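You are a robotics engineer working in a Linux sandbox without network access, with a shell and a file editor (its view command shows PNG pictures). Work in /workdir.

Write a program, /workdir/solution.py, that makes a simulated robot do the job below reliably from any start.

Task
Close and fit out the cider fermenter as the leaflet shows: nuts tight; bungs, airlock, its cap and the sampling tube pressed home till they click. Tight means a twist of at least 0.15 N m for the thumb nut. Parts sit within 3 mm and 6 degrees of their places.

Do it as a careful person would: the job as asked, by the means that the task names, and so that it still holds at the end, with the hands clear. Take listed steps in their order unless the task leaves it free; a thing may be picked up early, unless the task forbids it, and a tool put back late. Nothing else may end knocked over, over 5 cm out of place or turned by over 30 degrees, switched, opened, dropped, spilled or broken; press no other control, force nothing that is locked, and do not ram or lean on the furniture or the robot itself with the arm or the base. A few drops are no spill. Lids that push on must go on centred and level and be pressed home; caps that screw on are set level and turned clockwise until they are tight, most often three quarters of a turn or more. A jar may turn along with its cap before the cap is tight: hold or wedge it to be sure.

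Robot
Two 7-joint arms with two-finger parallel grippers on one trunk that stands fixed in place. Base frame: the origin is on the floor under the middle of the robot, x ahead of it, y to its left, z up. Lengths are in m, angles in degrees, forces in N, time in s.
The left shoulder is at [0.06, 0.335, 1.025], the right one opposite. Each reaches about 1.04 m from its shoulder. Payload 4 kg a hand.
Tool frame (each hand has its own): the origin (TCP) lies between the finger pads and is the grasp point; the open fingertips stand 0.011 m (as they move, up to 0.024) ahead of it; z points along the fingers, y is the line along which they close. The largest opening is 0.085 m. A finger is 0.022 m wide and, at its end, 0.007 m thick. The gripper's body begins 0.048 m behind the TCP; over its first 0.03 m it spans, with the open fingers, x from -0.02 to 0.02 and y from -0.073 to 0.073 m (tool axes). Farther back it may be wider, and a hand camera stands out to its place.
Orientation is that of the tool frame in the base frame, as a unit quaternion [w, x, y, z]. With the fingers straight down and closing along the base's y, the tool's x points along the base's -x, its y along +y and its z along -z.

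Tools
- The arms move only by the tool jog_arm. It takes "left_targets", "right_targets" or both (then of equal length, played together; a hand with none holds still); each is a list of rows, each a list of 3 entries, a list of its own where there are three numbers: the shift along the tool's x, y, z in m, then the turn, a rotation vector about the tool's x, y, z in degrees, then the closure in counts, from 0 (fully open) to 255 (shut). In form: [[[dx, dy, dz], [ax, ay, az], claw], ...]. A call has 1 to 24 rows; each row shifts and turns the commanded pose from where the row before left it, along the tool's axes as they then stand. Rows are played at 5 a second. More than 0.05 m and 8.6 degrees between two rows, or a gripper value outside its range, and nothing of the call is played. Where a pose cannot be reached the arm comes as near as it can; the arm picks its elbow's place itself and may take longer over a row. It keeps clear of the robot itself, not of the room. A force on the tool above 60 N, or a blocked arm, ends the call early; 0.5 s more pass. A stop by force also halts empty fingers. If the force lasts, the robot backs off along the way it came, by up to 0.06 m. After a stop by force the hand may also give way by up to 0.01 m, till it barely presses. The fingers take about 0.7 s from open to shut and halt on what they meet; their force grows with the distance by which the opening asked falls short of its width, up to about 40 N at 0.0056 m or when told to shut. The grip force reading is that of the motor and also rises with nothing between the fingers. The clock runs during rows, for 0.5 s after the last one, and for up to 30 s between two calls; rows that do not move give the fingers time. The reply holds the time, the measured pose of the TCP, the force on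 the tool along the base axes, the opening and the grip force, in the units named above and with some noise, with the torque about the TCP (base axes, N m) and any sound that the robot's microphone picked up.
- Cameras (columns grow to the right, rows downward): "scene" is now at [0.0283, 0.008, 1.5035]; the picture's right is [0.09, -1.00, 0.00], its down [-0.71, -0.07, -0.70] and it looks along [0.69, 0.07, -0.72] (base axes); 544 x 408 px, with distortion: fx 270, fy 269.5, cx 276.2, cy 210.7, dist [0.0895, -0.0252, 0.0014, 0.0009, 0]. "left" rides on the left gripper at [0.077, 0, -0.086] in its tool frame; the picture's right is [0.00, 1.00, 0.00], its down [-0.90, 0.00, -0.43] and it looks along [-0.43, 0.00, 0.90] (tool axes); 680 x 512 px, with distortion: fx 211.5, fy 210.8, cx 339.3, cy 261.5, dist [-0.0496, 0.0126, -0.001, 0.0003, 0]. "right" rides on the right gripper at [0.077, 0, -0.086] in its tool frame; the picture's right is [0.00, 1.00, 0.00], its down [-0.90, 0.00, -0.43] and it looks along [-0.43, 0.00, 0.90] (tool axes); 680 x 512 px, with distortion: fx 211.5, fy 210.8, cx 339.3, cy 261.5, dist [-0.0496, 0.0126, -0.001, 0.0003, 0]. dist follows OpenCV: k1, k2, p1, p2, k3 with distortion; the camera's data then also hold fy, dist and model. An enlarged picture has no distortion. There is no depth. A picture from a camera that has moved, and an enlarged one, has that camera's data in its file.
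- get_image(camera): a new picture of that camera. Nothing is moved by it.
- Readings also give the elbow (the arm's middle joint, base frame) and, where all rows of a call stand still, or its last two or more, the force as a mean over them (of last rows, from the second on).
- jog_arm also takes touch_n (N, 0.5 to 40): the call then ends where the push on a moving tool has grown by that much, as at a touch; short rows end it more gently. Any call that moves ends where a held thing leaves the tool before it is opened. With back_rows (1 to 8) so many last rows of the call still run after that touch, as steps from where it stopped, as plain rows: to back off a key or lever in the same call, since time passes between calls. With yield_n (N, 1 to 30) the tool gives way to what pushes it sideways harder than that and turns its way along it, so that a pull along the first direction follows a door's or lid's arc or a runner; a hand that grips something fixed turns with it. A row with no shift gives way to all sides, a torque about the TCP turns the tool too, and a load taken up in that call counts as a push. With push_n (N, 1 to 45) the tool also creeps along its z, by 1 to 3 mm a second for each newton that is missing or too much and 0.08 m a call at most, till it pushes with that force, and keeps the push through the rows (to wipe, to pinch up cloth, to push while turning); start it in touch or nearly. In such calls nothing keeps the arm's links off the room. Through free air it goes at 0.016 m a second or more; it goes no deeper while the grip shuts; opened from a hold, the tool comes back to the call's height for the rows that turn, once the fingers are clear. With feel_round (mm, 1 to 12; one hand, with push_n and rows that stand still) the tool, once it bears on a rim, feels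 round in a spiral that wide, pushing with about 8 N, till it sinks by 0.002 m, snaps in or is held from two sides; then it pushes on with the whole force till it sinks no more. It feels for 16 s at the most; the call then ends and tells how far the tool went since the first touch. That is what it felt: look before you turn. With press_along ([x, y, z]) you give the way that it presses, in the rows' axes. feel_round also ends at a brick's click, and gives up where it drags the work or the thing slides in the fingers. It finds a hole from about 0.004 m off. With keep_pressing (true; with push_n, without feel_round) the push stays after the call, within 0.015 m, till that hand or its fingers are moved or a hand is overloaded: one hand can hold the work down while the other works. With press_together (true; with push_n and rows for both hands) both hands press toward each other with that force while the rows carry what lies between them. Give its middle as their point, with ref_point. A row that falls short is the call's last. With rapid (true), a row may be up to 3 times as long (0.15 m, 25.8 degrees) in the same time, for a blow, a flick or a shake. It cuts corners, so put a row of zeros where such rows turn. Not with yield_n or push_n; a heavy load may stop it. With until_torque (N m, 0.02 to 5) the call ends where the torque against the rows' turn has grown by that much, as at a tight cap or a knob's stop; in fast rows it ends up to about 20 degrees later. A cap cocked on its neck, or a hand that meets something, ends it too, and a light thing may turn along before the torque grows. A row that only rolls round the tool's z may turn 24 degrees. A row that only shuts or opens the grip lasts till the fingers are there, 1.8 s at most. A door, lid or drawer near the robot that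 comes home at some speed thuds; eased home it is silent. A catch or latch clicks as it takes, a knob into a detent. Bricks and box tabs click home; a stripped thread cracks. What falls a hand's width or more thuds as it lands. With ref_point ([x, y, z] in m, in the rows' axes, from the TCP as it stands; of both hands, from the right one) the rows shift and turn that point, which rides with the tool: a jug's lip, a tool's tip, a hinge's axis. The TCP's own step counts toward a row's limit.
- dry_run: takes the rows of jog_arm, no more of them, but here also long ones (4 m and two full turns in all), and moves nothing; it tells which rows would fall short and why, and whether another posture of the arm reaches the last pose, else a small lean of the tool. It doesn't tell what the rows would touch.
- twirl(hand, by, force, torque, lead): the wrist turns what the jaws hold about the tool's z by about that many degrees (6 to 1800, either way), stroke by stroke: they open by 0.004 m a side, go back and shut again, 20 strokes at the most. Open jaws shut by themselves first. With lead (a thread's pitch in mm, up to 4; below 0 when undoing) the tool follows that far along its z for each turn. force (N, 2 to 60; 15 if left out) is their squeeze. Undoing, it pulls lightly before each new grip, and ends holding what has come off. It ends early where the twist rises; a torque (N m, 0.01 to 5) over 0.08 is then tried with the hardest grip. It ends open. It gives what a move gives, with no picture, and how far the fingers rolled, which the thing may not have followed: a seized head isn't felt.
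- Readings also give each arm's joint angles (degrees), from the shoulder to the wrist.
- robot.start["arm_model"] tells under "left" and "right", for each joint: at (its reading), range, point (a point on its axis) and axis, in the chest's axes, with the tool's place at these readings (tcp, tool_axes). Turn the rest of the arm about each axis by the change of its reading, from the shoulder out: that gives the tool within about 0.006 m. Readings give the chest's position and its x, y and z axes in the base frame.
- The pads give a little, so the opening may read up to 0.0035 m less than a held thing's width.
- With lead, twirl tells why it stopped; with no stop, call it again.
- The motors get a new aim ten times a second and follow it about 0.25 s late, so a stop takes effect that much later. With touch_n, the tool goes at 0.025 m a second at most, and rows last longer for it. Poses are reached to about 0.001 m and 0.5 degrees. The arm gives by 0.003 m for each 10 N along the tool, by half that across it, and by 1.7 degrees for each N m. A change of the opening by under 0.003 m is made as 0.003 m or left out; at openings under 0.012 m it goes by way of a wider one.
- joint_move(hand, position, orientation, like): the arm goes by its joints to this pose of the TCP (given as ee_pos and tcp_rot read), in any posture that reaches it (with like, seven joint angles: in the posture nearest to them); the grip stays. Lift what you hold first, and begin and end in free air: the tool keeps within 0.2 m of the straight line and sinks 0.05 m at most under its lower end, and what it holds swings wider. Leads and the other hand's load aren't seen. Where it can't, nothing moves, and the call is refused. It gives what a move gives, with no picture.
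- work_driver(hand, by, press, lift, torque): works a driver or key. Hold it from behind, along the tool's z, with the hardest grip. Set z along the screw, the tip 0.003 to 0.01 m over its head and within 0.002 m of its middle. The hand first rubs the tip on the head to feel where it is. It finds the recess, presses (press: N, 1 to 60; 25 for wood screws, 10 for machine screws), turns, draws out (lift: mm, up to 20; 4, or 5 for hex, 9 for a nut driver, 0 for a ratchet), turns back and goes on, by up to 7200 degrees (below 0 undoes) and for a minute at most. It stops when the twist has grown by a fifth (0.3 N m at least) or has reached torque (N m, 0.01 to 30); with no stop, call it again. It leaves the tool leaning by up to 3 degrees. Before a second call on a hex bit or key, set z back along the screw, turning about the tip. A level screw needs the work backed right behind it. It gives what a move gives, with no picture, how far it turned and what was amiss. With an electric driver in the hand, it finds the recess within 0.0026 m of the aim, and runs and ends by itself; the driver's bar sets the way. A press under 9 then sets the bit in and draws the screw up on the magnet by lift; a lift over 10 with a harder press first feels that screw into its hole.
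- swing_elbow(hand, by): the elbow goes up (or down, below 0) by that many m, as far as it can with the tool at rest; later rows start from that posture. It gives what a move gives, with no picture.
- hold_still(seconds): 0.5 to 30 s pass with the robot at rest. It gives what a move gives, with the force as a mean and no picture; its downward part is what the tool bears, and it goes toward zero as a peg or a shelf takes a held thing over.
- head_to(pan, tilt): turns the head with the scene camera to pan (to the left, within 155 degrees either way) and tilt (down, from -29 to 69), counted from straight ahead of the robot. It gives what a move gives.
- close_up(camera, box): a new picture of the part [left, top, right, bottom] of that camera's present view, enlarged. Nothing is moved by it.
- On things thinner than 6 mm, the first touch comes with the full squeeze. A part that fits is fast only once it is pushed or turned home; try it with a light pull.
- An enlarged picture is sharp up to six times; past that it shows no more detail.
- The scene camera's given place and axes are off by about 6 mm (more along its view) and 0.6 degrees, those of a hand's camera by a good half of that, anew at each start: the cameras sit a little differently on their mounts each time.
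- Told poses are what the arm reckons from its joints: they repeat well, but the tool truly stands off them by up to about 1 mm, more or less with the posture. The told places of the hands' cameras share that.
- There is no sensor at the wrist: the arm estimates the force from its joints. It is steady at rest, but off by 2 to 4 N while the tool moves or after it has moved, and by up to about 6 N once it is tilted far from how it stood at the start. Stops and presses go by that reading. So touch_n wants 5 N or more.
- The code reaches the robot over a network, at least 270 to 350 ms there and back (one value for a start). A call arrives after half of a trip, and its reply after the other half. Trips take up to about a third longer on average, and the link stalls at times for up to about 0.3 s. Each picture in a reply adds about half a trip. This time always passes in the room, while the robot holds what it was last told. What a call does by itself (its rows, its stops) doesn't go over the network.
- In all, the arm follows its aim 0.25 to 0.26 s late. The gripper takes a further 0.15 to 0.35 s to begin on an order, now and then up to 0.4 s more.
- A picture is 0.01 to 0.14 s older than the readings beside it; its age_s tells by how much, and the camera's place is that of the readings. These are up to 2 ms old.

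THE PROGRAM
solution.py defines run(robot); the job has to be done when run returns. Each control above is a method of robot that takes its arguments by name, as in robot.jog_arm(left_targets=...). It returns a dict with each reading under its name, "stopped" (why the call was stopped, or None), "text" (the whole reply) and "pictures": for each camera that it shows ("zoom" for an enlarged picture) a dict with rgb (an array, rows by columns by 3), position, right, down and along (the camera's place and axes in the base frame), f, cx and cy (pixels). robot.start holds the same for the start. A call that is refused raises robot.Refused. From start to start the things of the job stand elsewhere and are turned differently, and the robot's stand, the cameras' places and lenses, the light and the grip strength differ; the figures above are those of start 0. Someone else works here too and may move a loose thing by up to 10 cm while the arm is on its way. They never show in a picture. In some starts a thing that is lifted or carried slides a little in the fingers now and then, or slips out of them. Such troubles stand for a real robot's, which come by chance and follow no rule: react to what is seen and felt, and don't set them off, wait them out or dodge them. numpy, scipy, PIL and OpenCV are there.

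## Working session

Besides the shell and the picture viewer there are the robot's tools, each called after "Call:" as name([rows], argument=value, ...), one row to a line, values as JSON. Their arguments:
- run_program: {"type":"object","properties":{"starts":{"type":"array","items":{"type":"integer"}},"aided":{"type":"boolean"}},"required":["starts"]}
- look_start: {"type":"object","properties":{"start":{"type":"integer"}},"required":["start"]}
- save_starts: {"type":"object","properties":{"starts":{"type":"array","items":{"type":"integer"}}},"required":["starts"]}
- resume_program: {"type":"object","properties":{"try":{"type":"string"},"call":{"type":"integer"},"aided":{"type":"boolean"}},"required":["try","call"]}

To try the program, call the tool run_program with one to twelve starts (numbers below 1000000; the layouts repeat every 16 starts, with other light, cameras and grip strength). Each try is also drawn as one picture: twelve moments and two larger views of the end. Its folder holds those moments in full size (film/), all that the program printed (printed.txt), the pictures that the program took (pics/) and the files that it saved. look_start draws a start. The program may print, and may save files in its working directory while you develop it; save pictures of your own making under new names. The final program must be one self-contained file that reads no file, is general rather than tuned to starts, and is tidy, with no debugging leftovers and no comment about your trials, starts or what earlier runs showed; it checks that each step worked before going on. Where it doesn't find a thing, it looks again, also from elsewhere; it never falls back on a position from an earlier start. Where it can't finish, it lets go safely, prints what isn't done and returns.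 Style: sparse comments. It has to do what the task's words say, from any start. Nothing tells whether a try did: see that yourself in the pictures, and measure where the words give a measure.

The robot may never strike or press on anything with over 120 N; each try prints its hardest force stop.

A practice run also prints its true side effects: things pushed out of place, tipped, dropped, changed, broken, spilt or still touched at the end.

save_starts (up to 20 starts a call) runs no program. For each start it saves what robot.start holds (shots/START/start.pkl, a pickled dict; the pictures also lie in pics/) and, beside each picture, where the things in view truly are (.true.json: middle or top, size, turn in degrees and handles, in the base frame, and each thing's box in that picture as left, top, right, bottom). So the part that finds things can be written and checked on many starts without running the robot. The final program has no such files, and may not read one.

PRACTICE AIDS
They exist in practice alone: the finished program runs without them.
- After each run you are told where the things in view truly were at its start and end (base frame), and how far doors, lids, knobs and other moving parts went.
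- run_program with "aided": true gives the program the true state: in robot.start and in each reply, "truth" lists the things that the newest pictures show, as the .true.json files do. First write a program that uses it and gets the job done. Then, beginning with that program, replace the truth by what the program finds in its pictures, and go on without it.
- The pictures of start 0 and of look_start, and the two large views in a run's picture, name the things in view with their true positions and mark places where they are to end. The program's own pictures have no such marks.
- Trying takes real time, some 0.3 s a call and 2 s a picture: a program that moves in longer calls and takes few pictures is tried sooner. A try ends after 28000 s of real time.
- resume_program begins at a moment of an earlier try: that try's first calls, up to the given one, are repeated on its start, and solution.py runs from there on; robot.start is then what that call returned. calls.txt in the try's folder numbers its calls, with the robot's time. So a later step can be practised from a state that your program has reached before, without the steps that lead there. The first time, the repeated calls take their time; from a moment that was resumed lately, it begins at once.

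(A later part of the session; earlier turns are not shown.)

```bash
cd /workdir && tail -n 5 /tmp/a0.txt; tail -n 5 /tmp/a1.txt; cat src/a_base.py src/c_parts.py
```

```text
sv8 ; 4s
sv10 ; 3s
sv12 ; 15s
sv14 ; 13s
sv16 ; 15s
sv7 ; 7s
sv9 ; 14s
sv11 ; 4s
sv13 ; 4s
sv15 ; 3s
"""Closes and fits out the cider fermenter in the order of its leaflet."""
import copy
import re
from contextlib import suppress

import numpy as np
import cv2
from scipy import ndimage
from scipy.sparse.csgraph import dijkstra
from scipy.spatial import cKDTree
from scipy.spatial.distance import cdist
from scipy.spatial.transform import Rotation

UP = np.array([0.0, 0.0, 1.0])
HANDS = ("left", "right")
SIDE = {"left": 1.0, "right": -1.0}
OTHER = {"left": "right", "right": "left"}
MAX_GAP = 0.085
CAMERA_AT = np.array([0.077, 0.0, -0.086])
CAMERA_AXES = np.array([[0, -0.9023, -0.431], [1, 0, 0], [0, -0.431, 0.9023]])


class Trouble(Exception):
    """A step did not work out."""


class NoWay(Trouble):
    """An arm cannot get to its goal."""


class JarLost(Trouble):
    """The jar is not where it was."""


class Refusal(Trouble):
    """The robot did not accept a call."""


# ---------------------------------------------------------------- geometry

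def unit(v):
    v = np.asarray(v, float)
    return v / np.maximum(np.linalg.norm(v, axis=-1, keepdims=True), 1e-12)


def norm(v):
    return np.linalg.norm(v, axis=-1)


def rot(axis, degrees):
    return Rotation.from_rotvec(unit(axis) * np.radians(degrees)[..., None]).as_matrix()


def rotvec(R):
    return Rotation.from_matrix(R).as_rotvec()


def pose(R=np.eye(3), p=(0, 0, 0)):
    T = np.zeros(np.broadcast_shapes(np.shape(R)[:-2], np.shape(p)[:-1]) + (4, 4))
    T[..., :3, :3], T[..., :3, 3], T[..., 3, 3] = R, p, 1
    return T


def inv(T):
    return np.linalg.inv(T)


def apply(T, points):
    """Points carried by one pose, or by each of many."""
    shift = T[..., None, :3, 3] if np.ndim(points) > 1 else T[..., :3, 3]
    return np.asarray(points) @ np.swapaxes(T[..., :3, :3], -1, -2) + shift


def shifted(T, by):
    T = T.copy()
    T[..., :3, 3] += by
    return T


def turned(T, R, about):
    return pose(R, about - R @ about) @ T


def angle(a, b):
    return np.degrees(np.arccos(np.clip(np.sum(unit(a) * unit(b), -1), -1, 1)))


def align(a, b):
    """The least rotation that takes direction a to direction b."""
    axis = np.cross(unit(a), unit(b))
    if norm(axis) < 1e-8:
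        axis = np.cross(a, [0.6, 0.8, 0.01])
    return rot(axis, angle(a, b))


def heading(degrees):
    a = np.radians(degrees)
    return np.stack([np.cos(a), np.sin(a), np.zeros_like(a)], -1)


def azimuth(v):
    return np.degrees(np.arctan2(v[..., 1], v[..., 0]))


def tool_axes(towards, tilt):
    """Fingers tilted from straight down towards an azimuth, the camera on that side."""
    return rot(UP, towards) @ rot([0, 1, 0], -tilt) @ np.diag([1.0, -1.0, -1.0])


def between(A, B, s):
    turn = Rotation.from_rotvec(s * rotvec(A[:3, :3].T @ B[:3, :3])).as_matrix()
    return pose(A[:3, :3] @ turn, A[:3, 3] + s * (B[:3, 3] - A[:3, 3]))


# ---------------------------------------------------------------- arms

def spin(axis, a):
    R = np.zeros(np.shape(a) + (3, 3))
    i, j = (axis + 1) % 3, (axis + 2) % 3
    R[..., axis, axis] = 1
    R[..., i, i] = R[..., j, j] = np.cos(a)
    R[..., j, i], R[..., i, j] = np.sin(a), -np.sin(a)
    return R


class Arm:
    """An ideal shoulder-elbow-wrist chain: enough to judge reach and to choose postures."""

    SWIVELS = np.radians(np.arange(-75, 76, 15.0))

    def __init__(self, hand, start):
        model = start["arm_model"][hand]
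        points = np.array(model["point"])
        self.side = SIDE[hand]
        self.shoulder = np.array(start["chest position"]) + [*points[0, :2], points[1, 2]]
        self.upper, self.fore = norm(points[3] - points[1]), norm(points[5] - points[3])
        self.tool = norm(np.array(model["tcp"]) - points[5])
        self.limits = np.array(model["range"])
        self.signs = np.array([-self.side, 1, self.side, 1, self.side, 1, self.side])

    def forward(self, joints):
        """Tool poses, elbows and wrists."""
        q = (np.radians(joints) * self.signs).T
        R = spin(2, q[0]) @ spin(1, q[1])
        elbow = self.shoulder + self.upper * R[..., 2]
        R = R @ spin(2, q[2]) @ spin(1, q[3])
        wrist = elbow + self.fore * R[..., 2]
        R = R @ spin(2, q[4]) @ spin(1, q[5]) @ spin(2, q[6] + np.pi)
        return pose(R, wrist + self.tool * R[..., 2]), elbow, wrist

    def slack(self, T):
        """How much farther the arm could stretch at these poses."""
        wrist = T[..., :3, 3] - self.tool * T[..., :3, 2]
        return self.upper + self.fore - norm(wrist - self.shoulder)

    def within_reach(self, T, slack=0.015):
        """The pose, leaned about its TCP as far as the arm needs to reach it."""
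        axis = np.cross(-T[:3, 2], self.shoulder - T[:3, 3])
        leaned = np.array([turned(T, R, T[:3, 3]) for R in rot(axis, np.arange(0, 20, 0.5))])
        return leaned[np.argmax(np.minimum(self.slack(leaned), slack))]

    def solve(self, T, near=None):
        """Best joint angles for each pose, and their cost (infinite if out of reach)."""
        T = np.reshape(T, (-1, 1, 4, 4))
        wrist = T[..., :3, 3] - self.tool * T[..., :3, 2] - self.shoulder
        span = norm(wrist)[..., None]
        d = wrist / span
        reach = np.minimum(span, self.upper + self.fore - 1e-4)
        along = (self.upper ** 2 - self.fore ** 2 + reach ** 2) / (2 * reach)
        high = unit(UP - d * d[..., 2:])
        swivel = self.SWIVELS[None, :, None]
        out = np.cos(swivel) * high + np.sin(swivel) * self.side * np.cross(high, d)
        elbow = along * d + np.sqrt(np.maximum(self.upper ** 2 - along ** 2, 0)) * out
        u, f = unit(elbow), unit(reach * d - elbow)
        q1, q2 = np.arctan2(u[..., 1], u[..., 0]), np.arccos(u[..., 2])
        R = spin(2, q1) @ spin(1, q2)
        f = np.einsum("...ji,...j->...i", R, f)
        q3, q4 = np.arctan2(f[..., 1], f[..., 0]), np.arccos(np.clip(f[..., 2], -1, 1))
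        W = np.swapaxes(R @ spin(2, q3) @ spin(1, q4), -1, -2) @ T[..., :3, :3]
        q5, q6 = np.arctan2(W[..., 1, 2], W[..., 0, 2]), np.arccos(np.clip(W[..., 2, 2], -1, 1))
        q7 = np.arctan2(W[..., 2, 1], -W[..., 2, 0]) - np.pi
        q = np.degrees(np.stack([q1, q2, q3, q4, q5, q6, q7], -1))
        q = np.concatenate([q, q * [1, 1, 1, 1, 1, -1, 1] + [0, 0, 0, 0, 180, 0, 180]], 1)
        q = (q * self.signs + 180) % 360 - 180
        margin = np.minimum(q - self.limits[:, 0], self.limits[:, 1] - q)
        cost = (np.maximum(1 - margin / [40, 20, 40, 15, 40, 15, 40], 0) ** 2).sum(-1) * 2
        cost += np.tile((np.degrees(self.SWIVELS) - 15) / 90, 2) ** 2
        cost += ((q[..., 4] / 180) ** 2 + (q[..., 6] / 180) ** 2) * 0.5
        cost += np.maximum(1 - np.abs(q[..., 5]) / 25, 0) + 0.3 * (q[..., 5] < 0)
        if near is not None:
            cost += np.abs(q - near).max(-1) / 150
        cost[(margin.min(-1) < 1.5) | (span[..., 0] > self.upper + self.fore - 0.001)] = np.inf
        best, rows = cost.argmin(1), np.arange(len(q))
        return q[rows, best], cost[rows, best]


# ---------------------------------------------------------------- the things of the job

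SEAT, LID_LEVEL, STUD_TOP, BOARD = 0.1456, 0.1546, 0.172, 0.010
STUDS = np.array([[-0.083, 0, 0], [0.083, 0, 0]])
LID_PLATE, PORT_TOP, PLUG, BUNG_HEIGHT = 0.008, 0.0185, 0.014, 0.027
PORTS = {"red": (90, 16.5, 11.0), "blue": (210, 14.8, 9.4), "yellow": (330, 13.05, 7.7)}
BOARD_HALF = np.array([0.135, 0.14])
HOLDERS = {"red": (-105, 19, 11.5), "blue": (-53, 17, 9.9), "yellow": (-1, 15.7, 8.2)}
NUTS = ("first nut", "second nut")


def port_at(colour):
    return 0.031 * heading(float(PORTS[colour][0]))


def make_jar():
    flange = Slab(eared_disc(70, 14, 83, 80), 131.8, 145.6, "white", bore=62)
    rim = Round([(48.7, 131.8), (66, 131.8), (66, 148.6), (62.5, 148.6), (60.7, 146.6), (60.7, 145.6), (48.7, 145.6)],
                "white", quiet=(0, 1, 4), lines=[(66, 145.6)])
    pin = Round([(0, 145.6), (3.86, 145.6), (3.86, 172), (2.5, 175), (0, 175)], "black", (0, 80), quiet=(2,))
    pieces = [flange, rim, pin, rod(64, 0, 130, plain=True)]
    for at in STUDS[:, :2] * 1000:
        stud = [(0, 154.6), (3, 154.6), (3, 170.4), (2, 171.9), (0, 171.9)]
        pieces += [rod(9, 145.6, 154.6, at=at), Round(stud, at=at, quiet=(2,), lines=[(3, 160.9)])]
    jar = Shape(*pieces)
    jar.main, jar.hollow = rim, True
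    return jar


def make_lid():
    pieces = [Slab(eared_disc(66, 14, 83, 80), 0, 8.1, "white")]
    for colour, (_, outer, inner) in PORTS.items():
        collar = [(inner, 8.1), (outer, 8.1), (outer, 18.5), (inner + 0.8, 18.5), (inner, 17.7)]
        pieces.append(Round(collar, at=port_at(colour)[:2] * 1000, quiet=(0, 3), lines=[(outer, 12.5)]))
    for at, r in (((-83, 0), 3.64), ((83, 0), 3.64), ((0, 80), 4.6)):
        pieces.append(Round([(r, 7), (r + 1, 7), (r + 1, 8.1), (r, 8.1)], at=at, quiet=(0, 1, 2)))
    return Shape(*pieces)


def make_board(posts, rails=()):
    corners = np.array([[-1, -1], [1, -1], [1, 1], [-1, 1]])
    pieces = [Round([(bore, 10), (r, 10), (r, top), (bore, top)], "wood", at, quiet=(0,)) for at, r, bore, top in posts]
    pieces += [Slab(at + corners * (4, 35), 10, 22, plain=True) for at in rails]
    return Shape(Slab(corners * BOARD_HALF * 1000, 0, 10, "board"), *pieces)


def make_bung(colour, head, bore):
    plug = PORTS[colour][2]
    profile = [(bore, 0), (plug - 1.8, 0), (plug, 6), (plug, 14), (head, 14), (head, 26), (head - 1, 27),
               (bore + 1.5, 27), (bore, 25.1)]
    return Shape(Round(profile, colour, quiet=(0,)))


def make_shapes():
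    jar = make_jar()
    nut = Shape(Round([(3.3, 0), (7, 0), (7, 6), (3.3, 6)], "brass", quiet=(3,)),
                Round([(3.3, 6), (12.9, 6), (12.9, 18), (3.3, 18)], "black", quiet=(0,)))
    body = [(0, 0), (2.4, 0), (4, 2.6), (4, 23), (6.7, 23), (16, 29), (16, 66), (14.5, 66), (14.5, 32), (4, 32),
            (4, 71.2), (2.6, 74), (0, 74)]
    bell = [(6.6, 1.2), (8.4, 0), (8.8, 0), (9.3, 0.4), (9.3, 33.4), (0, 33.4), (0, 30.3), (6.6, 30.3)]
    shapes = {
        "jar": jar,
        "studs": Shape(*jar.pieces[5::2]),
        "lid board": make_board([((x, -95), r, bore, 25) for x, r, bore in HOLDERS.values()], [(-50, 30), (50, 30)]),
        "airlock board": make_board([((-95, 0), 11, 4.5, 80), ((-95, 90), 9.6, 2.8, 80), ((-95, -90), 11.5, 4.8, 34)]),
        "lid": make_lid(),
        "seal ring": Shape(Round([(50.3, 0), (60.2, 0), (60.2, 8.8), (50.3, 8.8)], "orange")),
        "airlock cap": Shape(Round([(16.4, 0), (19.5, 0), (19.5, 22.6), (18.1, 24), (0, 24), (0, 21), (16.4, 21)], "red")),
        "red bung": make_bung("red", 15, 4.45),
        "blue bung": make_bung("blue", 12.9, 2.4),
        "yellow bung": make_bung("yellow", 11.3, 3.9),
        "bell": Shape(Round(bell, "green", lines=[(9.3, 30.3)], quiet=(1, 7))),
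        "sampling tube": Shape(Round([(0, 0), (2.4, 0), (3.5, 2.5), (3.5, 88), (0, 88)], quiet=(3,)),
                               Round([(0, 88), (8, 88), (8, 107), (5, 110), (0, 110)], "black"),
                               Round([(0, 110), (3.6, 110), (3.6, 114.5), (2.6, 120), (0, 120)])),
        "airlock body": Shape(Round(body, "pale", quiet=(2, 8, 9, 10), lines=[(16, 32)])),
        "thermometer": Shape(Round([(0, 0), (1.2, 0), (1.95, 2.5), (1.95, 95), (0, 95)], "pale", quiet=(2,)), rod(6.2, 95, 104),
                             Round([(0, 104), (18.9, 104), (18.9, 115), (17.9, 116), (0, 116)], "pale", lines=[(17, 116)], quiet=(3,))),
    }
    return {**shapes, **{name: nut for name in NUTS}}


class Fitting:
    """Where a part belongs on the one that takes it, how deep it goes in, and where it may be held.

    Bands are (bottom, top, width) or (bottom, top, width, x, y); spares serve only to pass the part to the other hand.
    The fingers stay above the part's level "keep", and let go of it "drop" above its place; it may stick "rest" above that.
    A part that clicks home has a level and an opening at which the fingertips can press on it."""

    def __init__(self, parent, at, entry, keep, bands, spares=(), lean=60, drop=0.0, rest=0.0, pressed=()):
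        self.parent, self.at, self.entry, self.keep = parent, pose(p=at), entry / 1000, keep / 1000
        self.bands, self.spares, self.lean, self.drop, self.rest = list(bands), list(spares), lean, drop / 1000, rest / 1000
        self.pressed = [size / 1000 for size in pressed]


def make_fittings():
    collars = [(8.1, 18.5, 2 * PORTS[c][1], *port_at(c)[:2] * 1000) for c in PORTS]
    fittings = {
        "seal ring": Fitting("jar", UP * SEAT, 3, 1.5, [(0, 8.8, 11.2, 0, 54.6)], lean=30, drop=2.5),
        "lid": Fitting("jar", UP * LID_LEVEL, 20.4, 8.1, collars, lean=40),
    }
    for name, stud in zip(NUTS, STUDS):
        fittings[name] = Fitting("jar", stud + UP * (LID_LEVEL + LID_PLATE), 9.4, 0, [(6, 18, 27)], [(0, 6, 14)], lean=20, rest=6)
    for colour, head in (("red", 30), ("blue", 25.8), ("yellow", 22.6)):
        fittings[colour + " bung"] = Fitting("lid", port_at(colour) + UP * (PORT_TOP - PLUG), 14, 14.5, [(14, 26, head)],
                                             [(5, 14, 2 * PORTS[colour][2])], rest=11.5, pressed=(27, 13))
    stem = [(z, z + 28, 4) for z in (12, 40, 68)]
    fittings.update({
        "airlock body": Fitting("red bung", UP * 0.0036, 23.4, 24, [(29, 50, 32), (45, 66, 32)], [(3, 23, 8)],
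                                rest=18, pressed=(66, 24)),
        "bell": Fitting("airlock body", UP * 0.0435, 26, 21, [(17, 33, 18.8)], [(0, 17, 18.8)], lean=70, drop=3),
        "airlock cap": Fitting("airlock body", UP * 0.0595, 6.5, -5, [(0, 23, 39)], rest=5, pressed=(24, 13)),
        "thermometer": Fitting("blue bung", UP * -0.068, 95, 96, [(104, 116, 38)], stem, lean=70),
        "sampling tube": Fitting("yellow bung", UP * -0.062, 89, 89, [(88, 107, 16)], [(z, z + 28, 7) for z in (30, 58)],
                                 rest=8, pressed=(120, 0)),
    })
    return fittings
```

```bash
cd /workdir && cat src/f_rig.py src/g_paths.py src/h_grips.py
```

```text
# ---------------------------------------------------------------- the robot

def fingertip(gap):
    """How far the fingertips stand ahead of the TCP."""
    return 0.024 - 0.057 + np.sqrt(0.057 ** 2 - (gap / 2 - 0.006) ** 2)


class Gripper:
    """Boxes round the fingers, the palm, the camera and the wrist, in the tool frame."""

    solid = True

    def __init__(self, gap, camera=True, tip=None):
        g, tip = gap / 2, fingertip(gap) if tip is None else tip
        finger = [[-0.011, g, tip - 0.038, 0.011, g + 0.007, tip],
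                  [-0.0075, g + 0.007, tip - 0.036, 0.0075, g + 0.0135, tip - 0.008],
                  [-0.0135, g + 0.002, tip - 0.052, 0.0135, g + 0.018, tip - 0.034],
                  [-0.0195, g - 0.004, tip - 0.078, 0.0195, g + 0.027, tip - 0.048]]
        boxes = np.array(finger + [[a, -e, c, d, -b, f] for a, b, c, d, e, f in finger])
        body = [[-0.02, -0.063 - g / 4, -0.105, 0.02, 0.063 + g / 4, -0.05],
                [-0.036, -0.043, -0.15, 0.036, 0.043, -0.08],
                [-0.058, -0.025, -0.125, -0.02, 0.025, -0.076],
                [-0.045, -0.045, -0.35, 0.045, 0.045, -0.14]]
        lens = [[0.02, -0.025, -0.13, 0.102, 0.025, -0.076], [0.02, -0.048, -0.175, 0.085, 0.048, -0.128]]
        boxes = np.vstack([boxes, body] + lens * camera)
        self.centres, self.halves = (boxes[:, :3] + boxes[:, 3:]) / 2, (boxes[:, 3:] - boxes[:, :3]) / 2
        signs = np.array([[x, y, z] for x in (-1, 1) for y in (-1, 1) for z in (-1, 1)])
        self.corners = self.centres[:, None] + self.halves[:, None] * signs

    def tightness(self, points, strictness=1.0):
        """Zero if the points are well clear of the hand, more as they come close, and infinite if they are in its way."""
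        points = points[(np.abs(points[:, 1]) < 0.1) & (points[:, 2] < 0.04) & (np.abs(points[:, 0] - 0.02) < 0.1)]
        out = np.maximum(np.abs(points[:, None] - self.centres) - self.halves, 0)
        least = np.array([1.5, 1.2, 2, 2.5] * 2 + [4, 6, 6, 8, 6, 8])[:len(self.centres)] / 1000 * strictness
        share = (np.sqrt(np.einsum("ijk,ijk->ij", out, out).min(0, initial=1.0)) / least).min()
        return np.inf if share < 1 else 1.5 * max(1 - (share - 1) / 3, 0) ** 2

    def skin(self):
        points = []
        for centre, half in zip(self.centres, self.halves):
            counts = (half * 2 / (0.003 if half[1] < 0.016 else 0.008)).astype(int) + 2
            grid = np.stack(np.meshgrid(*[np.linspace(-1, 1, n) for n in counts]), -1).reshape(-1, 3)
            points.append(centre + half * grid[np.abs(grid).max(1) == 1])
        return np.vstack(points)

    def hides(self, points, eye):
        rays = (eye - points)[:, None] + 1e-12
        a = (self.centres - self.halves - 0.0005 - points[:, None]) / rays
        b = (self.centres + self.halves + 0.0005 - points[:, None]) / rays
        enter, leave = np.minimum(a, b).max(-1), np.maximum(a, b).min(-1)
        return ((enter < leave) & (leave > 0) & (enter < 1)).any(1)


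def hand_balls(gap):
    """Balls (x, y, z, radius) that cover the hand, in the tool frame."""
    g, tip = gap / 2, fingertip(gap)
    half = [[0, g + 0.004, tip - 0.01, 0.015], [0, g + 0.008, tip - 0.032, 0.018], [0, g + 0.012, tip - 0.06, 0.026],
            [0, 0.045, -0.08, 0.033], [0.06, 0.025, -0.15, 0.036]]
    middle = [[0, 0, z, 0.05] for z in (-0.1, -0.135, -0.175, -0.22, -0.265, -0.31)]
    middle += [[0.078, 0, -0.1, 0.034], [-0.04, 0, -0.1, 0.034]]
    return np.array([[x, side * y, z, r] for x, y, z, r in half for side in (1, -1)] + middle)


class Rig:
    """The robot's controls, in poses of the base frame."""

    def __init__(self, robot):
        self.robot, self.state, self.clicked = robot, robot.start, False
        self.arms = {hand: Arm(hand, robot.start) for hand in HANDS}
        self.claw = {hand: 0 for hand in HANDS}
        self.aims = {hand: self.tool(hand) for hand in HANDS}
        self.lenses = robot.start["pictures"]
        self.mounts = {camera: np.eye(4) for camera in self.lenses}
        self.whites = {camera: None for camera in self.lenses}

    def call(self, name, **arguments):
        try:
            reply = getattr(self.robot, name)(**arguments)
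        except self.robot.Refused as refusal:
            raise Refusal(f"{name} was refused: {refusal}") from None
        if "time" in reply:
            self.state = reply
        self.clicked |= bool(re.search("heard:.*(snap|click)", reply["text"]))
        return reply

    def tool(self, hand):
        w, x, y, z = self.state[hand + "_tcp_rot"]
        return pose(Rotation.from_quat([x, y, z, w]).as_matrix(), self.state[hand + "_ee_pos"])

    def joints(self, hand):
        return np.array(self.state[hand + "_joint angles"], float)

    def gap(self, hand):
        return float(self.state[hand + "_finger_gap"])

    def force(self, hand):
        return np.array(self.state[hand + "_wrist_force"], float)

    def rows(self, hand, path, step):
        A, rows = self.aims[hand], []
        for B in path:
            D = inv(A) @ B
            if norm(D[:3, 3]) > 0.2:
                raise Trouble(f"the {hand} hand is far from where it should be")
            count = int(max(norm(D[:3, 3]) / step, np.degrees(norm(rotvec(D[:3, :3]))) / 8)) + 1
            stops = [between(A, B, k / count) for k in range(count + 1)]
            for D in (inv(P) @ Q for P, Q in zip(stops, stops[1:])):
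                rows.append([D[:3, 3].tolist(), np.degrees(rotvec(D[:3, :3])).tolist(), self.claw[hand]])
            A = B
        return rows

    def play(self, hand, rows, **options):
        """Plays rows, and keeps track of the commanded pose from which the next ones will count."""
        for k in range(0, len(rows), 24):
            reply = self.call("jog_arm", **{hand + "_targets": rows[k:k + 24]}, **options)
            for shift, turn, _ in rows[k:k + 24]:
                self.aims[hand] = self.aims[hand] @ pose(Rotation.from_rotvec(turn, degrees=True).as_matrix(), shift)
            if reply["stopped"] or {"push_n", "yield_n"} & set(options):
                self.aims[hand] = self.tool(hand)
            if reply["stopped"]:
                break
        return reply

    def still(self, hand, count):
        return [[[0, 0, 0], [0, 0, 0], self.claw[hand]]] * count

    def slide(self, hand, *path, step=0.04, **options):
        return self.play(hand, self.rows(hand, path, step), **options)

    def settle(self, hand, T, step=0.02):
        """Goes to a pose in free air, and makes up for what the arm fell short."""
        for _ in range(3):
            reply = self.slide(hand, T, step=step)
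            off = inv(self.tool(hand)) @ T
            there = norm(off[:3, 3]) < 0.0012 and norm(rotvec(off[:3, :3])) < 0.01
            self.aims[hand] = between(self.aims[hand], self.tool(hand), 0.25 if there else 0.8)
            if reply["stopped"] or there:
                break
        if reply["stopped"] or norm(off[:3, 3]) > 0.003:
            raise Trouble(f"the {hand} hand did not get to its place ({reply['stopped']})")

    def open_to(self, hand, gap):
        self.claw[hand] = int(np.clip(round(255 * (1 - gap / MAX_GAP)), 0, 255))
        return self.play(hand, self.still(hand, 2))

    def swing(self, hand, T, joints):
        x, y, z, w = Rotation.from_matrix(T[:3, :3]).as_quat()
        reply = self.call("joint_move", hand=hand, position=T[:3, 3].tolist(), orientation=[w, x, y, z], like=joints.tolist())
        self.aims[hand] = self.tool(hand) if reply["stopped"] else T.copy()
        return reply

    def camera_pose(self, camera):
        if camera in HANDS:
            return self.tool(camera) @ pose(CAMERA_AXES, CAMERA_AT)
        lens = self.lenses[camera]
        return pose(np.column_stack([lens[k] for k in ("right", "down", "along")]), lens["position"])

    def picture(self, camera, points, border=0.01):
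        """An enlarged view round the points."""
        lens, X = self.lenses[camera], apply(inv(self.camera_pose(camera)), np.atleast_2d(points))
        xy = X[:, :2] / np.maximum(X[:, 2:], 0.01)
        r2 = np.minimum(np.sum(xy ** 2, 1, keepdims=True), 3.5)
        uv = [lens["cx"], lens["cy"]] + lens["f"] * xy * (1 + lens["dist"][0] * r2 + lens["dist"][1] * r2 ** 2)
        size, middle = np.array(lens["rgb"].shape[1::-1]), (uv.min(0) + uv.max(0)) / 2
        if X[:, 2].min() < 0.02 or np.any((middle < 0) | (middle > size)):
            raise Trouble(f"the {camera} camera does not see the place")
        share = np.clip(((np.ptp(uv, axis=0) + 2 * lens["f"] * border / X[:, 2].mean()) / size).max(), 1 / 6, 0.95)
        corner = np.clip(middle - share * size / 2, 0, size * (1 - share))
        box = [int(v) for v in (*corner, *(corner + share * size))]
        picture = self.call("close_up", camera=camera, box=box)["pictures"]["zoom"]
        hands = [(Gripper(self.gap(hand), hand != camera), self.tool(hand)) for hand in HANDS]
        return View(camera, picture, self.mounts[camera], hands, self.whites[camera])

    def pictures(self, cameras, points, border=0.01):
        """Views from those of the cameras that see the points."""
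        views = []
        for camera in cameras:
            with suppress(Trouble):
                views.append(self.picture(camera, points, border))
        return views


# ---------------------------------------------------------------- getting about

class Thing:
    def __init__(self, name, shape, T):
        self.name, self.shape, self.T = name, shape, T

    @property
    def points(self):
        return apply(self.T, self.shape.skin(0.004))

    @property
    def middle(self):
        return apply(self.T, self.shape.middle)


class Mover(Rig):
    """Moves the arms so that they keep off the table and what stands on it."""

    MARGIN = 0.025

    def __init__(self, robot):
        super().__init__(robot)
        self.things, self.clutter, self.table = {}, {"cloth": np.zeros((0, 3))}, None
        self.held = {hand: None for hand in HANDS}
        self.claims = {hand: [] for hand in HANDS}
        self.dice, self.strictness, self.tried = np.random.default_rng(0), 1.0, []

    def obstacles(self, *without, fine=False):
        clouds = [apply(t.T, t.shape.skin(0.002 if fine and t.shape.round else 0.004)) for name, t in self.things.items() if name not in without]
        return np.vstack(clouds + [points for name, points in self.clutter.items() if name not in without] + [np.zeros((1, 3))])

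    def balls(self, hand, joints, gap=None, fingers=True):
        """Centres and radii of balls that cover the arm and its load, in each posture."""
        T, elbow, wrist = self.arms[hand].forward(joints)
        balls = hand_balls(self.gap(hand) if gap is None else gap)[0 if fingers else 8:]
        if self.held[hand] and fingers:
            load = self.held[hand].points
            load = load[np.unique(np.round(load / 0.012), axis=0, return_index=True)[1]]
            balls = np.vstack([balls, np.column_stack([load, np.full(len(load), 0.004)])])
        shoulder = self.arms[hand].shoulder
        links = [wrist + s * (elbow - wrist) for s in np.linspace(0.15, 1, 6)] + [elbow + s * (shoulder - elbow) for s in (0.2, 0.4)]
        centres = np.concatenate([apply(T, balls[:, :3]), np.stack(links, 1)], 1)
        return centres, np.concatenate([balls[:, 3], np.full(len(links), 0.055)])

    def busy(self, hand):
        return bool(self.held[hand] or self.claims[hand])

    def room_for(self, hand, aside=False, without=(), alone=False):
        """A function that tells how much room the arm has in each of some postures.

        The other arm counts as parked if this one is to be alone, or if it is idle and may be set aside."""
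        tree = cKDTree(self.obstacles(*without), balanced_tree=False, compact_nodes=False)
        other = OTHER[hand]
        postures = [self.parking(other)[1]] if alone or (aside and not self.busy(other)) else [self.joints(other), *self.claims[other]]
        others, sizes = self.balls(other, np.array(postures))
        others, sizes = others.reshape(-1, 3), np.tile(sizes, len(postures))

        def room(joints, gap=None, fingers=True):
            centres, radii = self.balls(hand, joints, gap, fingers)
            free = np.minimum(tree.query(centres, distance_upper_bound=0.1)[0], 0.1)
            free = np.minimum(free, centres[..., 2] - self.table)
            apart = cdist(centres.reshape(-1, 3), others) - sizes
            free = np.minimum(free, apart.min(1).reshape(free.shape) - 0.015)
            trunk = np.maximum(centres[..., 0] - 0.15, np.abs(centres[..., 1]) - 0.2)
            return (np.minimum(free, trunk) - radii).min(1)
        return room

    def way(self, hand, goal, detour):
        """A short clear way through a net of random postures, or None."""
        arm, room = self.arms[hand], self.room_for(hand)
        ends = np.array([self.joints(hand), goal])
        places, spare = arm.forward(ends)[0][:, :3, 3], room(ends)
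        edge = min(*places[:, 0], 0.6) - 0.02 if self.held[hand] else -1

        def clear(postures):
            tcp = arm.forward(postures)[0][:, :3, 3]
            need = np.minimum((spare + 0.25 * cdist(tcp, places)).min(1) - 0.003, self.MARGIN)
            return (room(postures) > need) & (tcp[:, 0] > edge)

        def passable(a, b):
            postures = np.linspace(a, b, int(np.abs(b - a).max() / 2.5) + 2)
            return clear(postures[2::6]).all() and clear(postures).all() if len(postures) > 2 else True

        if not detour and passable(*ends):
            return [goal]
        for spread in (12, 25, 35):
            shares = np.clip(self.dice.uniform(-0.4, 1.4, (260, 1)), 0, 1)
            nodes = ends[0] + shares * (goal - ends[0])
            nodes += (self.parking(hand)[1] - nodes) * self.dice.uniform(0, 1, (260, 1)) ** 4 * (spread > 12)
            nodes += spread * self.dice.uniform(0.2, 1, (260, 1)) * self.dice.normal([0, -0.6, 0, 0, 0, 0, 0], 1, (260, 7))
            nodes = np.clip(nodes, arm.limits[:, 0] + 6, arm.limits[:, 1] - 6)
            nodes = np.vstack([ends, nodes[clear(nodes)][:130]])
            lengths, known = cdist(nodes, nodes, "chebyshev") + 0.2 * cdist(nodes, nodes, "cityblock") + 15, set()
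            lengths[0, 1] = 0
            for _ in range(400):
                before, chain = dijkstra(lengths, indices=0, return_predecessors=True)[1], [1]
                while chain[-1] > 0:
                    chain.append(before[chain[-1]])
                if chain[-1] < 0:
                    break
                for b, a in zip(chain, chain[1:]):
                    if (a, b) not in known and not passable(nodes[a], nodes[b]):
                        lengths[a, b] = lengths[b, a] = 0
                        break
                    known.add((a, b))
                else:
                    return list(nodes[chain[-2::-1]])

    def legs(self, hand, a, b):
        """Splits a straight way in joint space into legs that stay near their chords."""
        tcp = self.arms[hand].forward(np.linspace(a, b, 15))[0][:, :3, 3]
        if norm(tcp - np.linspace(tcp[0], tcp[-1], 15)).max() < 0.14 and tcp[:, 2].min() > min(tcp[0, 2], tcp[-1, 2]) - 0.03:
            return [b]
        return self.legs(hand, a, (a + b) / 2) + self.legs(hand, (a + b) / 2, b)

    def travel(self, hand, T, goal=None, alone=False):
        """Moves through joint space; the other arm makes way if it has to."""
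        arm = self.arms[hand]
        if goal is None:
            goal, cost = (x[0] for x in arm.solve(T, self.joints(hand)))
            if not np.isfinite(cost):
                raise NoWay(f"the {hand} hand cannot reach its goal")
        if not alone and not self.busy(OTHER[hand]):
            way = np.linspace(self.joints(hand), goal, 12)[2:]
            if np.any(self.room_for(hand)(way) < np.minimum(self.room_for(hand, True)(way) - 0.001, self.MARGIN)):
                self.park(OTHER[hand])
        for attempt in range(4):
            start = self.joints(hand)
            way = self.way(hand, goal, attempt > 0)
            if way is None:
                break
            stops = [q for a, b in zip([start] + way, way) for q in self.legs(hand, a, b)]
            try:
                for q in stops:
                    reply = self.swing(hand, T if q is stops[-1] else arm.forward(q)[0], q)
                    if reply["stopped"]:
                        raise Trouble(f"the {hand} arm was stopped on its way: {reply['stopped']}")
                return
            except Refusal:
                continue
        raise NoWay(f"no clear way for the {hand} arm")

    def look(self, hand, target, sights, distances, spread=0.0, faults=None):
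        """Brings the hand's camera to look at the target along one of the sights; faults weigh against each."""
        sights = np.atleast_2d(sights)
        faults = np.zeros(len(sights)) if faults is None else faults
        half = np.degrees(np.arctan(spread / min(distances)))
        poses, costs = [], []
        for line, fault in zip(sights, faults):
            base = rot(line, np.arange(0, 360, 30.0)) @ tool_axes(azimuth(line), angle(line, -UP))
            for aim in np.unique(np.clip([0, 20, 40], half - 18, max(40 - half, half - 18))):
                R = base @ rot([0, 1, 0], aim)
                poses += [pose(R, target - d * line - R @ CAMERA_AT) for d in distances]
                costs += [np.full(len(R), fault + 4 * (d - distances[0])) for d in distances]
        poses = np.vstack(poses)
        joints, cost = self.arms[hand].solve(poses, self.joints(hand))
        cost += np.concatenate(costs)
        cost += 3 * np.maximum(-poses[:, 1, 3] * SIDE[hand], 0) + 1.5 * np.maximum(poses[:, 2, 2], 0)
        ranks, room, found = np.argsort(cost)[:np.isfinite(cost).sum()], self.room_for(hand, True), {}
        while len(ranks) and cost[ranks[0]] < min(found.values(), default=np.inf):
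            some, ranks = ranks[:300], ranks[300:]
            spare = room(joints[some], MAX_GAP)
            some, spare = some[spare > self.MARGIN], spare[spare > self.MARGIN]
            if len(some):
                blocked = self.room_for(hand)(joints[some], MAX_GAP) < self.MARGIN
                found.update(zip(some, cost[some] + 1.5 * blocked + 1.5 * np.maximum(1 - spare / 0.06, 0)))
        for _ in range(3):
            if found:
                best = min(found, key=found.get)
                try:
                    return self.travel(hand, poses[best], joints[best])
                except NoWay:
                    found = {k: cost for k, cost in found.items() if np.abs(joints[k] - joints[best]).max() > 35}
        raise NoWay(f"the {hand} hand finds no place to look from")

    def parking(self, hand):
        T = pose(tool_axes(-15.0 * SIDE[hand], 35.0), [0.5, 0.52 * SIDE[hand], self.table + 0.36])
        return T, self.arms[hand].solve(T)[0][0]

    def park(self, hand):
        T, joints = self.parking(hand)
        if np.abs(self.joints(hand) - joints).max() > 8:
            self.travel(hand, T, joints, alone=True)


# ---------------------------------------------------------------- choosing grips

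SPINS = pose(rot(UP, np.arange(0, 360, 15.0)))
PLAY = 0.005


def backed(T, by):
    return shifted(T, -by * T[..., :3, 2])


class Grips:
    """Ways to take a part between the pads: tool poses in the part's frame, their widths and their faults."""

    def __init__(self, G, width, cost, kind):
        self.G, self.width, self.cost, self.kind = G, width, cost, kind
        corners = np.array([[x * a, y * b, -c] for a, b, c in ((11, 7, 0), (11, 7, 36), (7.5, 13.5, 8)) for x in (-1, 1) for y in (-1, 1)]) / 1000
        self.tips = corners + np.sign(corners) * (0, 1, 0) * (width[:, None, None] / 2 + PLAY) + UP * fingertip(width)[:, None, None]

    def only(self, chosen):
        return Grips(self.G[chosen], self.width[chosen], self.cost[chosen], self.kind[chosen])

    def lowest(self):
        return (self.tips @ self.G[:, 2, :3, None])[..., 0].min(1) + self.G[:, 2, 3]

    @classmethod
    def on_bands(cls, shape, bands):
        tilts = [0, 5, 10, 15, 20, 27, 35, 45, 60, 75, 90, 105, 120, 135, 150, 165] if shape.round else [0, 8, 14, 20, 28]
        tilts += [-t for t in tilts[1:]] + [180] * shape.round
        asides, depths = (0, -3, 3, -6, 6, -10, 10, -14, 14), (-5, -3, -1, 0.5, 2, 3.5, 5, 7, 9, 12, 15)
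        offsets, found = np.array([[x, 0, -d] for x in asides for d in depths]) / 1000, []
        for band in np.array([[*b, 0, 0][:5] for b in bands]) / 1000:
            length, width, centre = band[1] - band[0], band[2], np.array([*band[3:], band[:2].mean()])
            for tilt in tilts:
                R = tool_axes(0.0, float(tilt))
                x, _, z = np.moveaxis(offsets[:, None] + np.linspace(-0.5, 0.5, 40)[:, None] * length * R[2], -1, 0)
                inside = np.minimum(0.011 - np.abs(x), np.minimum(-z, 0.034 + z))
                contact = length * np.clip(0.5 + inside / 0.001, 0, 1).mean(1)
                cost = 2.5 * np.maximum(1 - contact / 0.014, 0) ** 2 + np.maximum(1 - inside.max(1) / 0.007, 0) ** 2 + np.abs(offsets[:, 0]) * 10
                G = pose(R, -(offsets + UP * fingertip(width)) @ R.T)
                order = [k for k in np.argsort(cost) if contact[k] > 0.004 and inside[k].max() > 0.003 and (shape.round or not offsets[k, 0])]
                for spun in pose(p=centre) @ SPINS[:1 if shape.round else None]:
                    levers = 0 if shape.round else 25 * abs((shape.middle * (1, 0.5, 1) - centre) @ spun[:3, 0])
                    kind = len(found) and found[-1][3] + 1
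                    found += [(spun @ G[k], width, cost[k] + levers, kind) for k in order]
        return cls(*map(np.array, zip(*found)))


class Site:
    """How well a hand can hold a part at one pose, for each grip and each spin about the part's axis."""

    def __init__(self, mover, hand, grips, thing, lift, floor, without):
        self.arm, self.grips, self.thing, self.strictness = mover.arms[hand], grips, thing, mover.strictness
        self.tools = thing.T @ SPINS[:None if thing.shape.round else 1] @ grips.G[:, None]
        self.cloud = mover.obstacles(*without, fine=True)
        self.cloud = self.cloud[norm(self.cloud - thing.middle) < 0.3]
        tips = grips.tips[:, None] @ np.swapaxes(self.tools[..., :3, :3], -1, -2) + self.tools[..., None, :3, 3]
        low = (tips[..., 2] - floor(tips)).min(-1)
        slack = np.minimum(self.arm.slack(self.tools), self.arm.slack(shifted(self.tools, lift)))
        self.cost = 0.8 * np.maximum(1 - low / 0.004, 0) ** 2 + np.maximum(1 - slack / 0.03, 0) ** 2
        self.cost[(low < 0.0012) | (slack < 0.004)] = np.inf
        for failed in mover.tried:
            apart = np.sqrt(np.sum((self.tools - failed)[..., :3, :3] ** 2, (-1, -2)))
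            self.cost += 2 * np.maximum(1 - apart / 0.7, 0) * (norm((self.tools - failed)[..., :3, 3]) < 0.02)
        self.joints = np.zeros((grips.kind.max(initial=0) + 1, self.cost.shape[1], 7))
        faults = np.full(self.joints.shape[:2], np.inf)
        rows, spins = np.nonzero(np.isfinite(self.cost))
        first = np.unique(grips.kind[rows] * len(SPINS) + spins, return_index=True)[1]
        if len(first):
            rows, spins = rows[first], spins[first]
            joints, cost = self.arm.solve(self.tools[rows, spins])
            lifted, more = self.arm.solve(shifted(self.tools[rows, spins], lift), joints[:, None])
            room = mover.room_for(hand, without=without, alone=True)(joints, fingers=False)
            cost = (cost + more) / 2 + np.maximum(1 - room / 0.02, 0) ** 2 * 0.5
            cost[(room < -0.004) | (np.abs(lifted - joints).max(1) > 50)] = np.inf
            self.joints[grips.kind[rows], spins], faults[grips.kind[rows], spins] = joints, cost
        self.cost += faults[grips.kind]

    def best(self, k, strictness=1.0):
        """Cost, tool pose and joint angles of the best spin at which the hand is clear of everything."""
        width, found = self.grips.width[k], (np.inf, None, None)
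        hand = Gripper(width + 2 * PLAY, tip=fingertip(width))
        for s in np.argsort(self.cost[k])[:8]:
            if self.cost[k, s] < found[0]:
                cost = self.cost[k, s] + hand.tightness(apply(inv(self.tools[k, s]), self.cloud), strictness * self.strictness)
                if cost < found[0]:
                    found = (cost, self.tools[k, s], self.joints[self.grips.kind[k], s])
        return found


def ranked(grips, sites, tries=70, patience=3):
    """Grips that suit all these sites, the best first, each with what the sites make of it."""
    hope, found = grips.cost + sum(site.cost.min(1) for site in sites), []
    for _ in range(tries if len(hope) else 0):
        k = hope.argmin()
        if hope[k] == np.inf or (len(found) > patience and hope[k] > min(f[0] for f in found) + 0.3):
            break
        hope[k] = np.inf
        hope[grips.kind == grips.kind[k]] += 0.12 if patience < tries else 0.4
        outcomes = []
        if Gripper(grips.width[k] + 0.002).tightness(apply(inv(grips.G[k]), sites[0].thing.shape.skin(0.004)), 0.3) == np.inf:
            continue
        for site in sites:
            outcomes.append(site.best(k))
            if outcomes[-1][0] == np.inf:
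                break
        else:
            found.append((grips.cost[k] + sum(o[0] for o in outcomes), k, outcomes))
    return sorted(found, key=lambda f: f[0])
```

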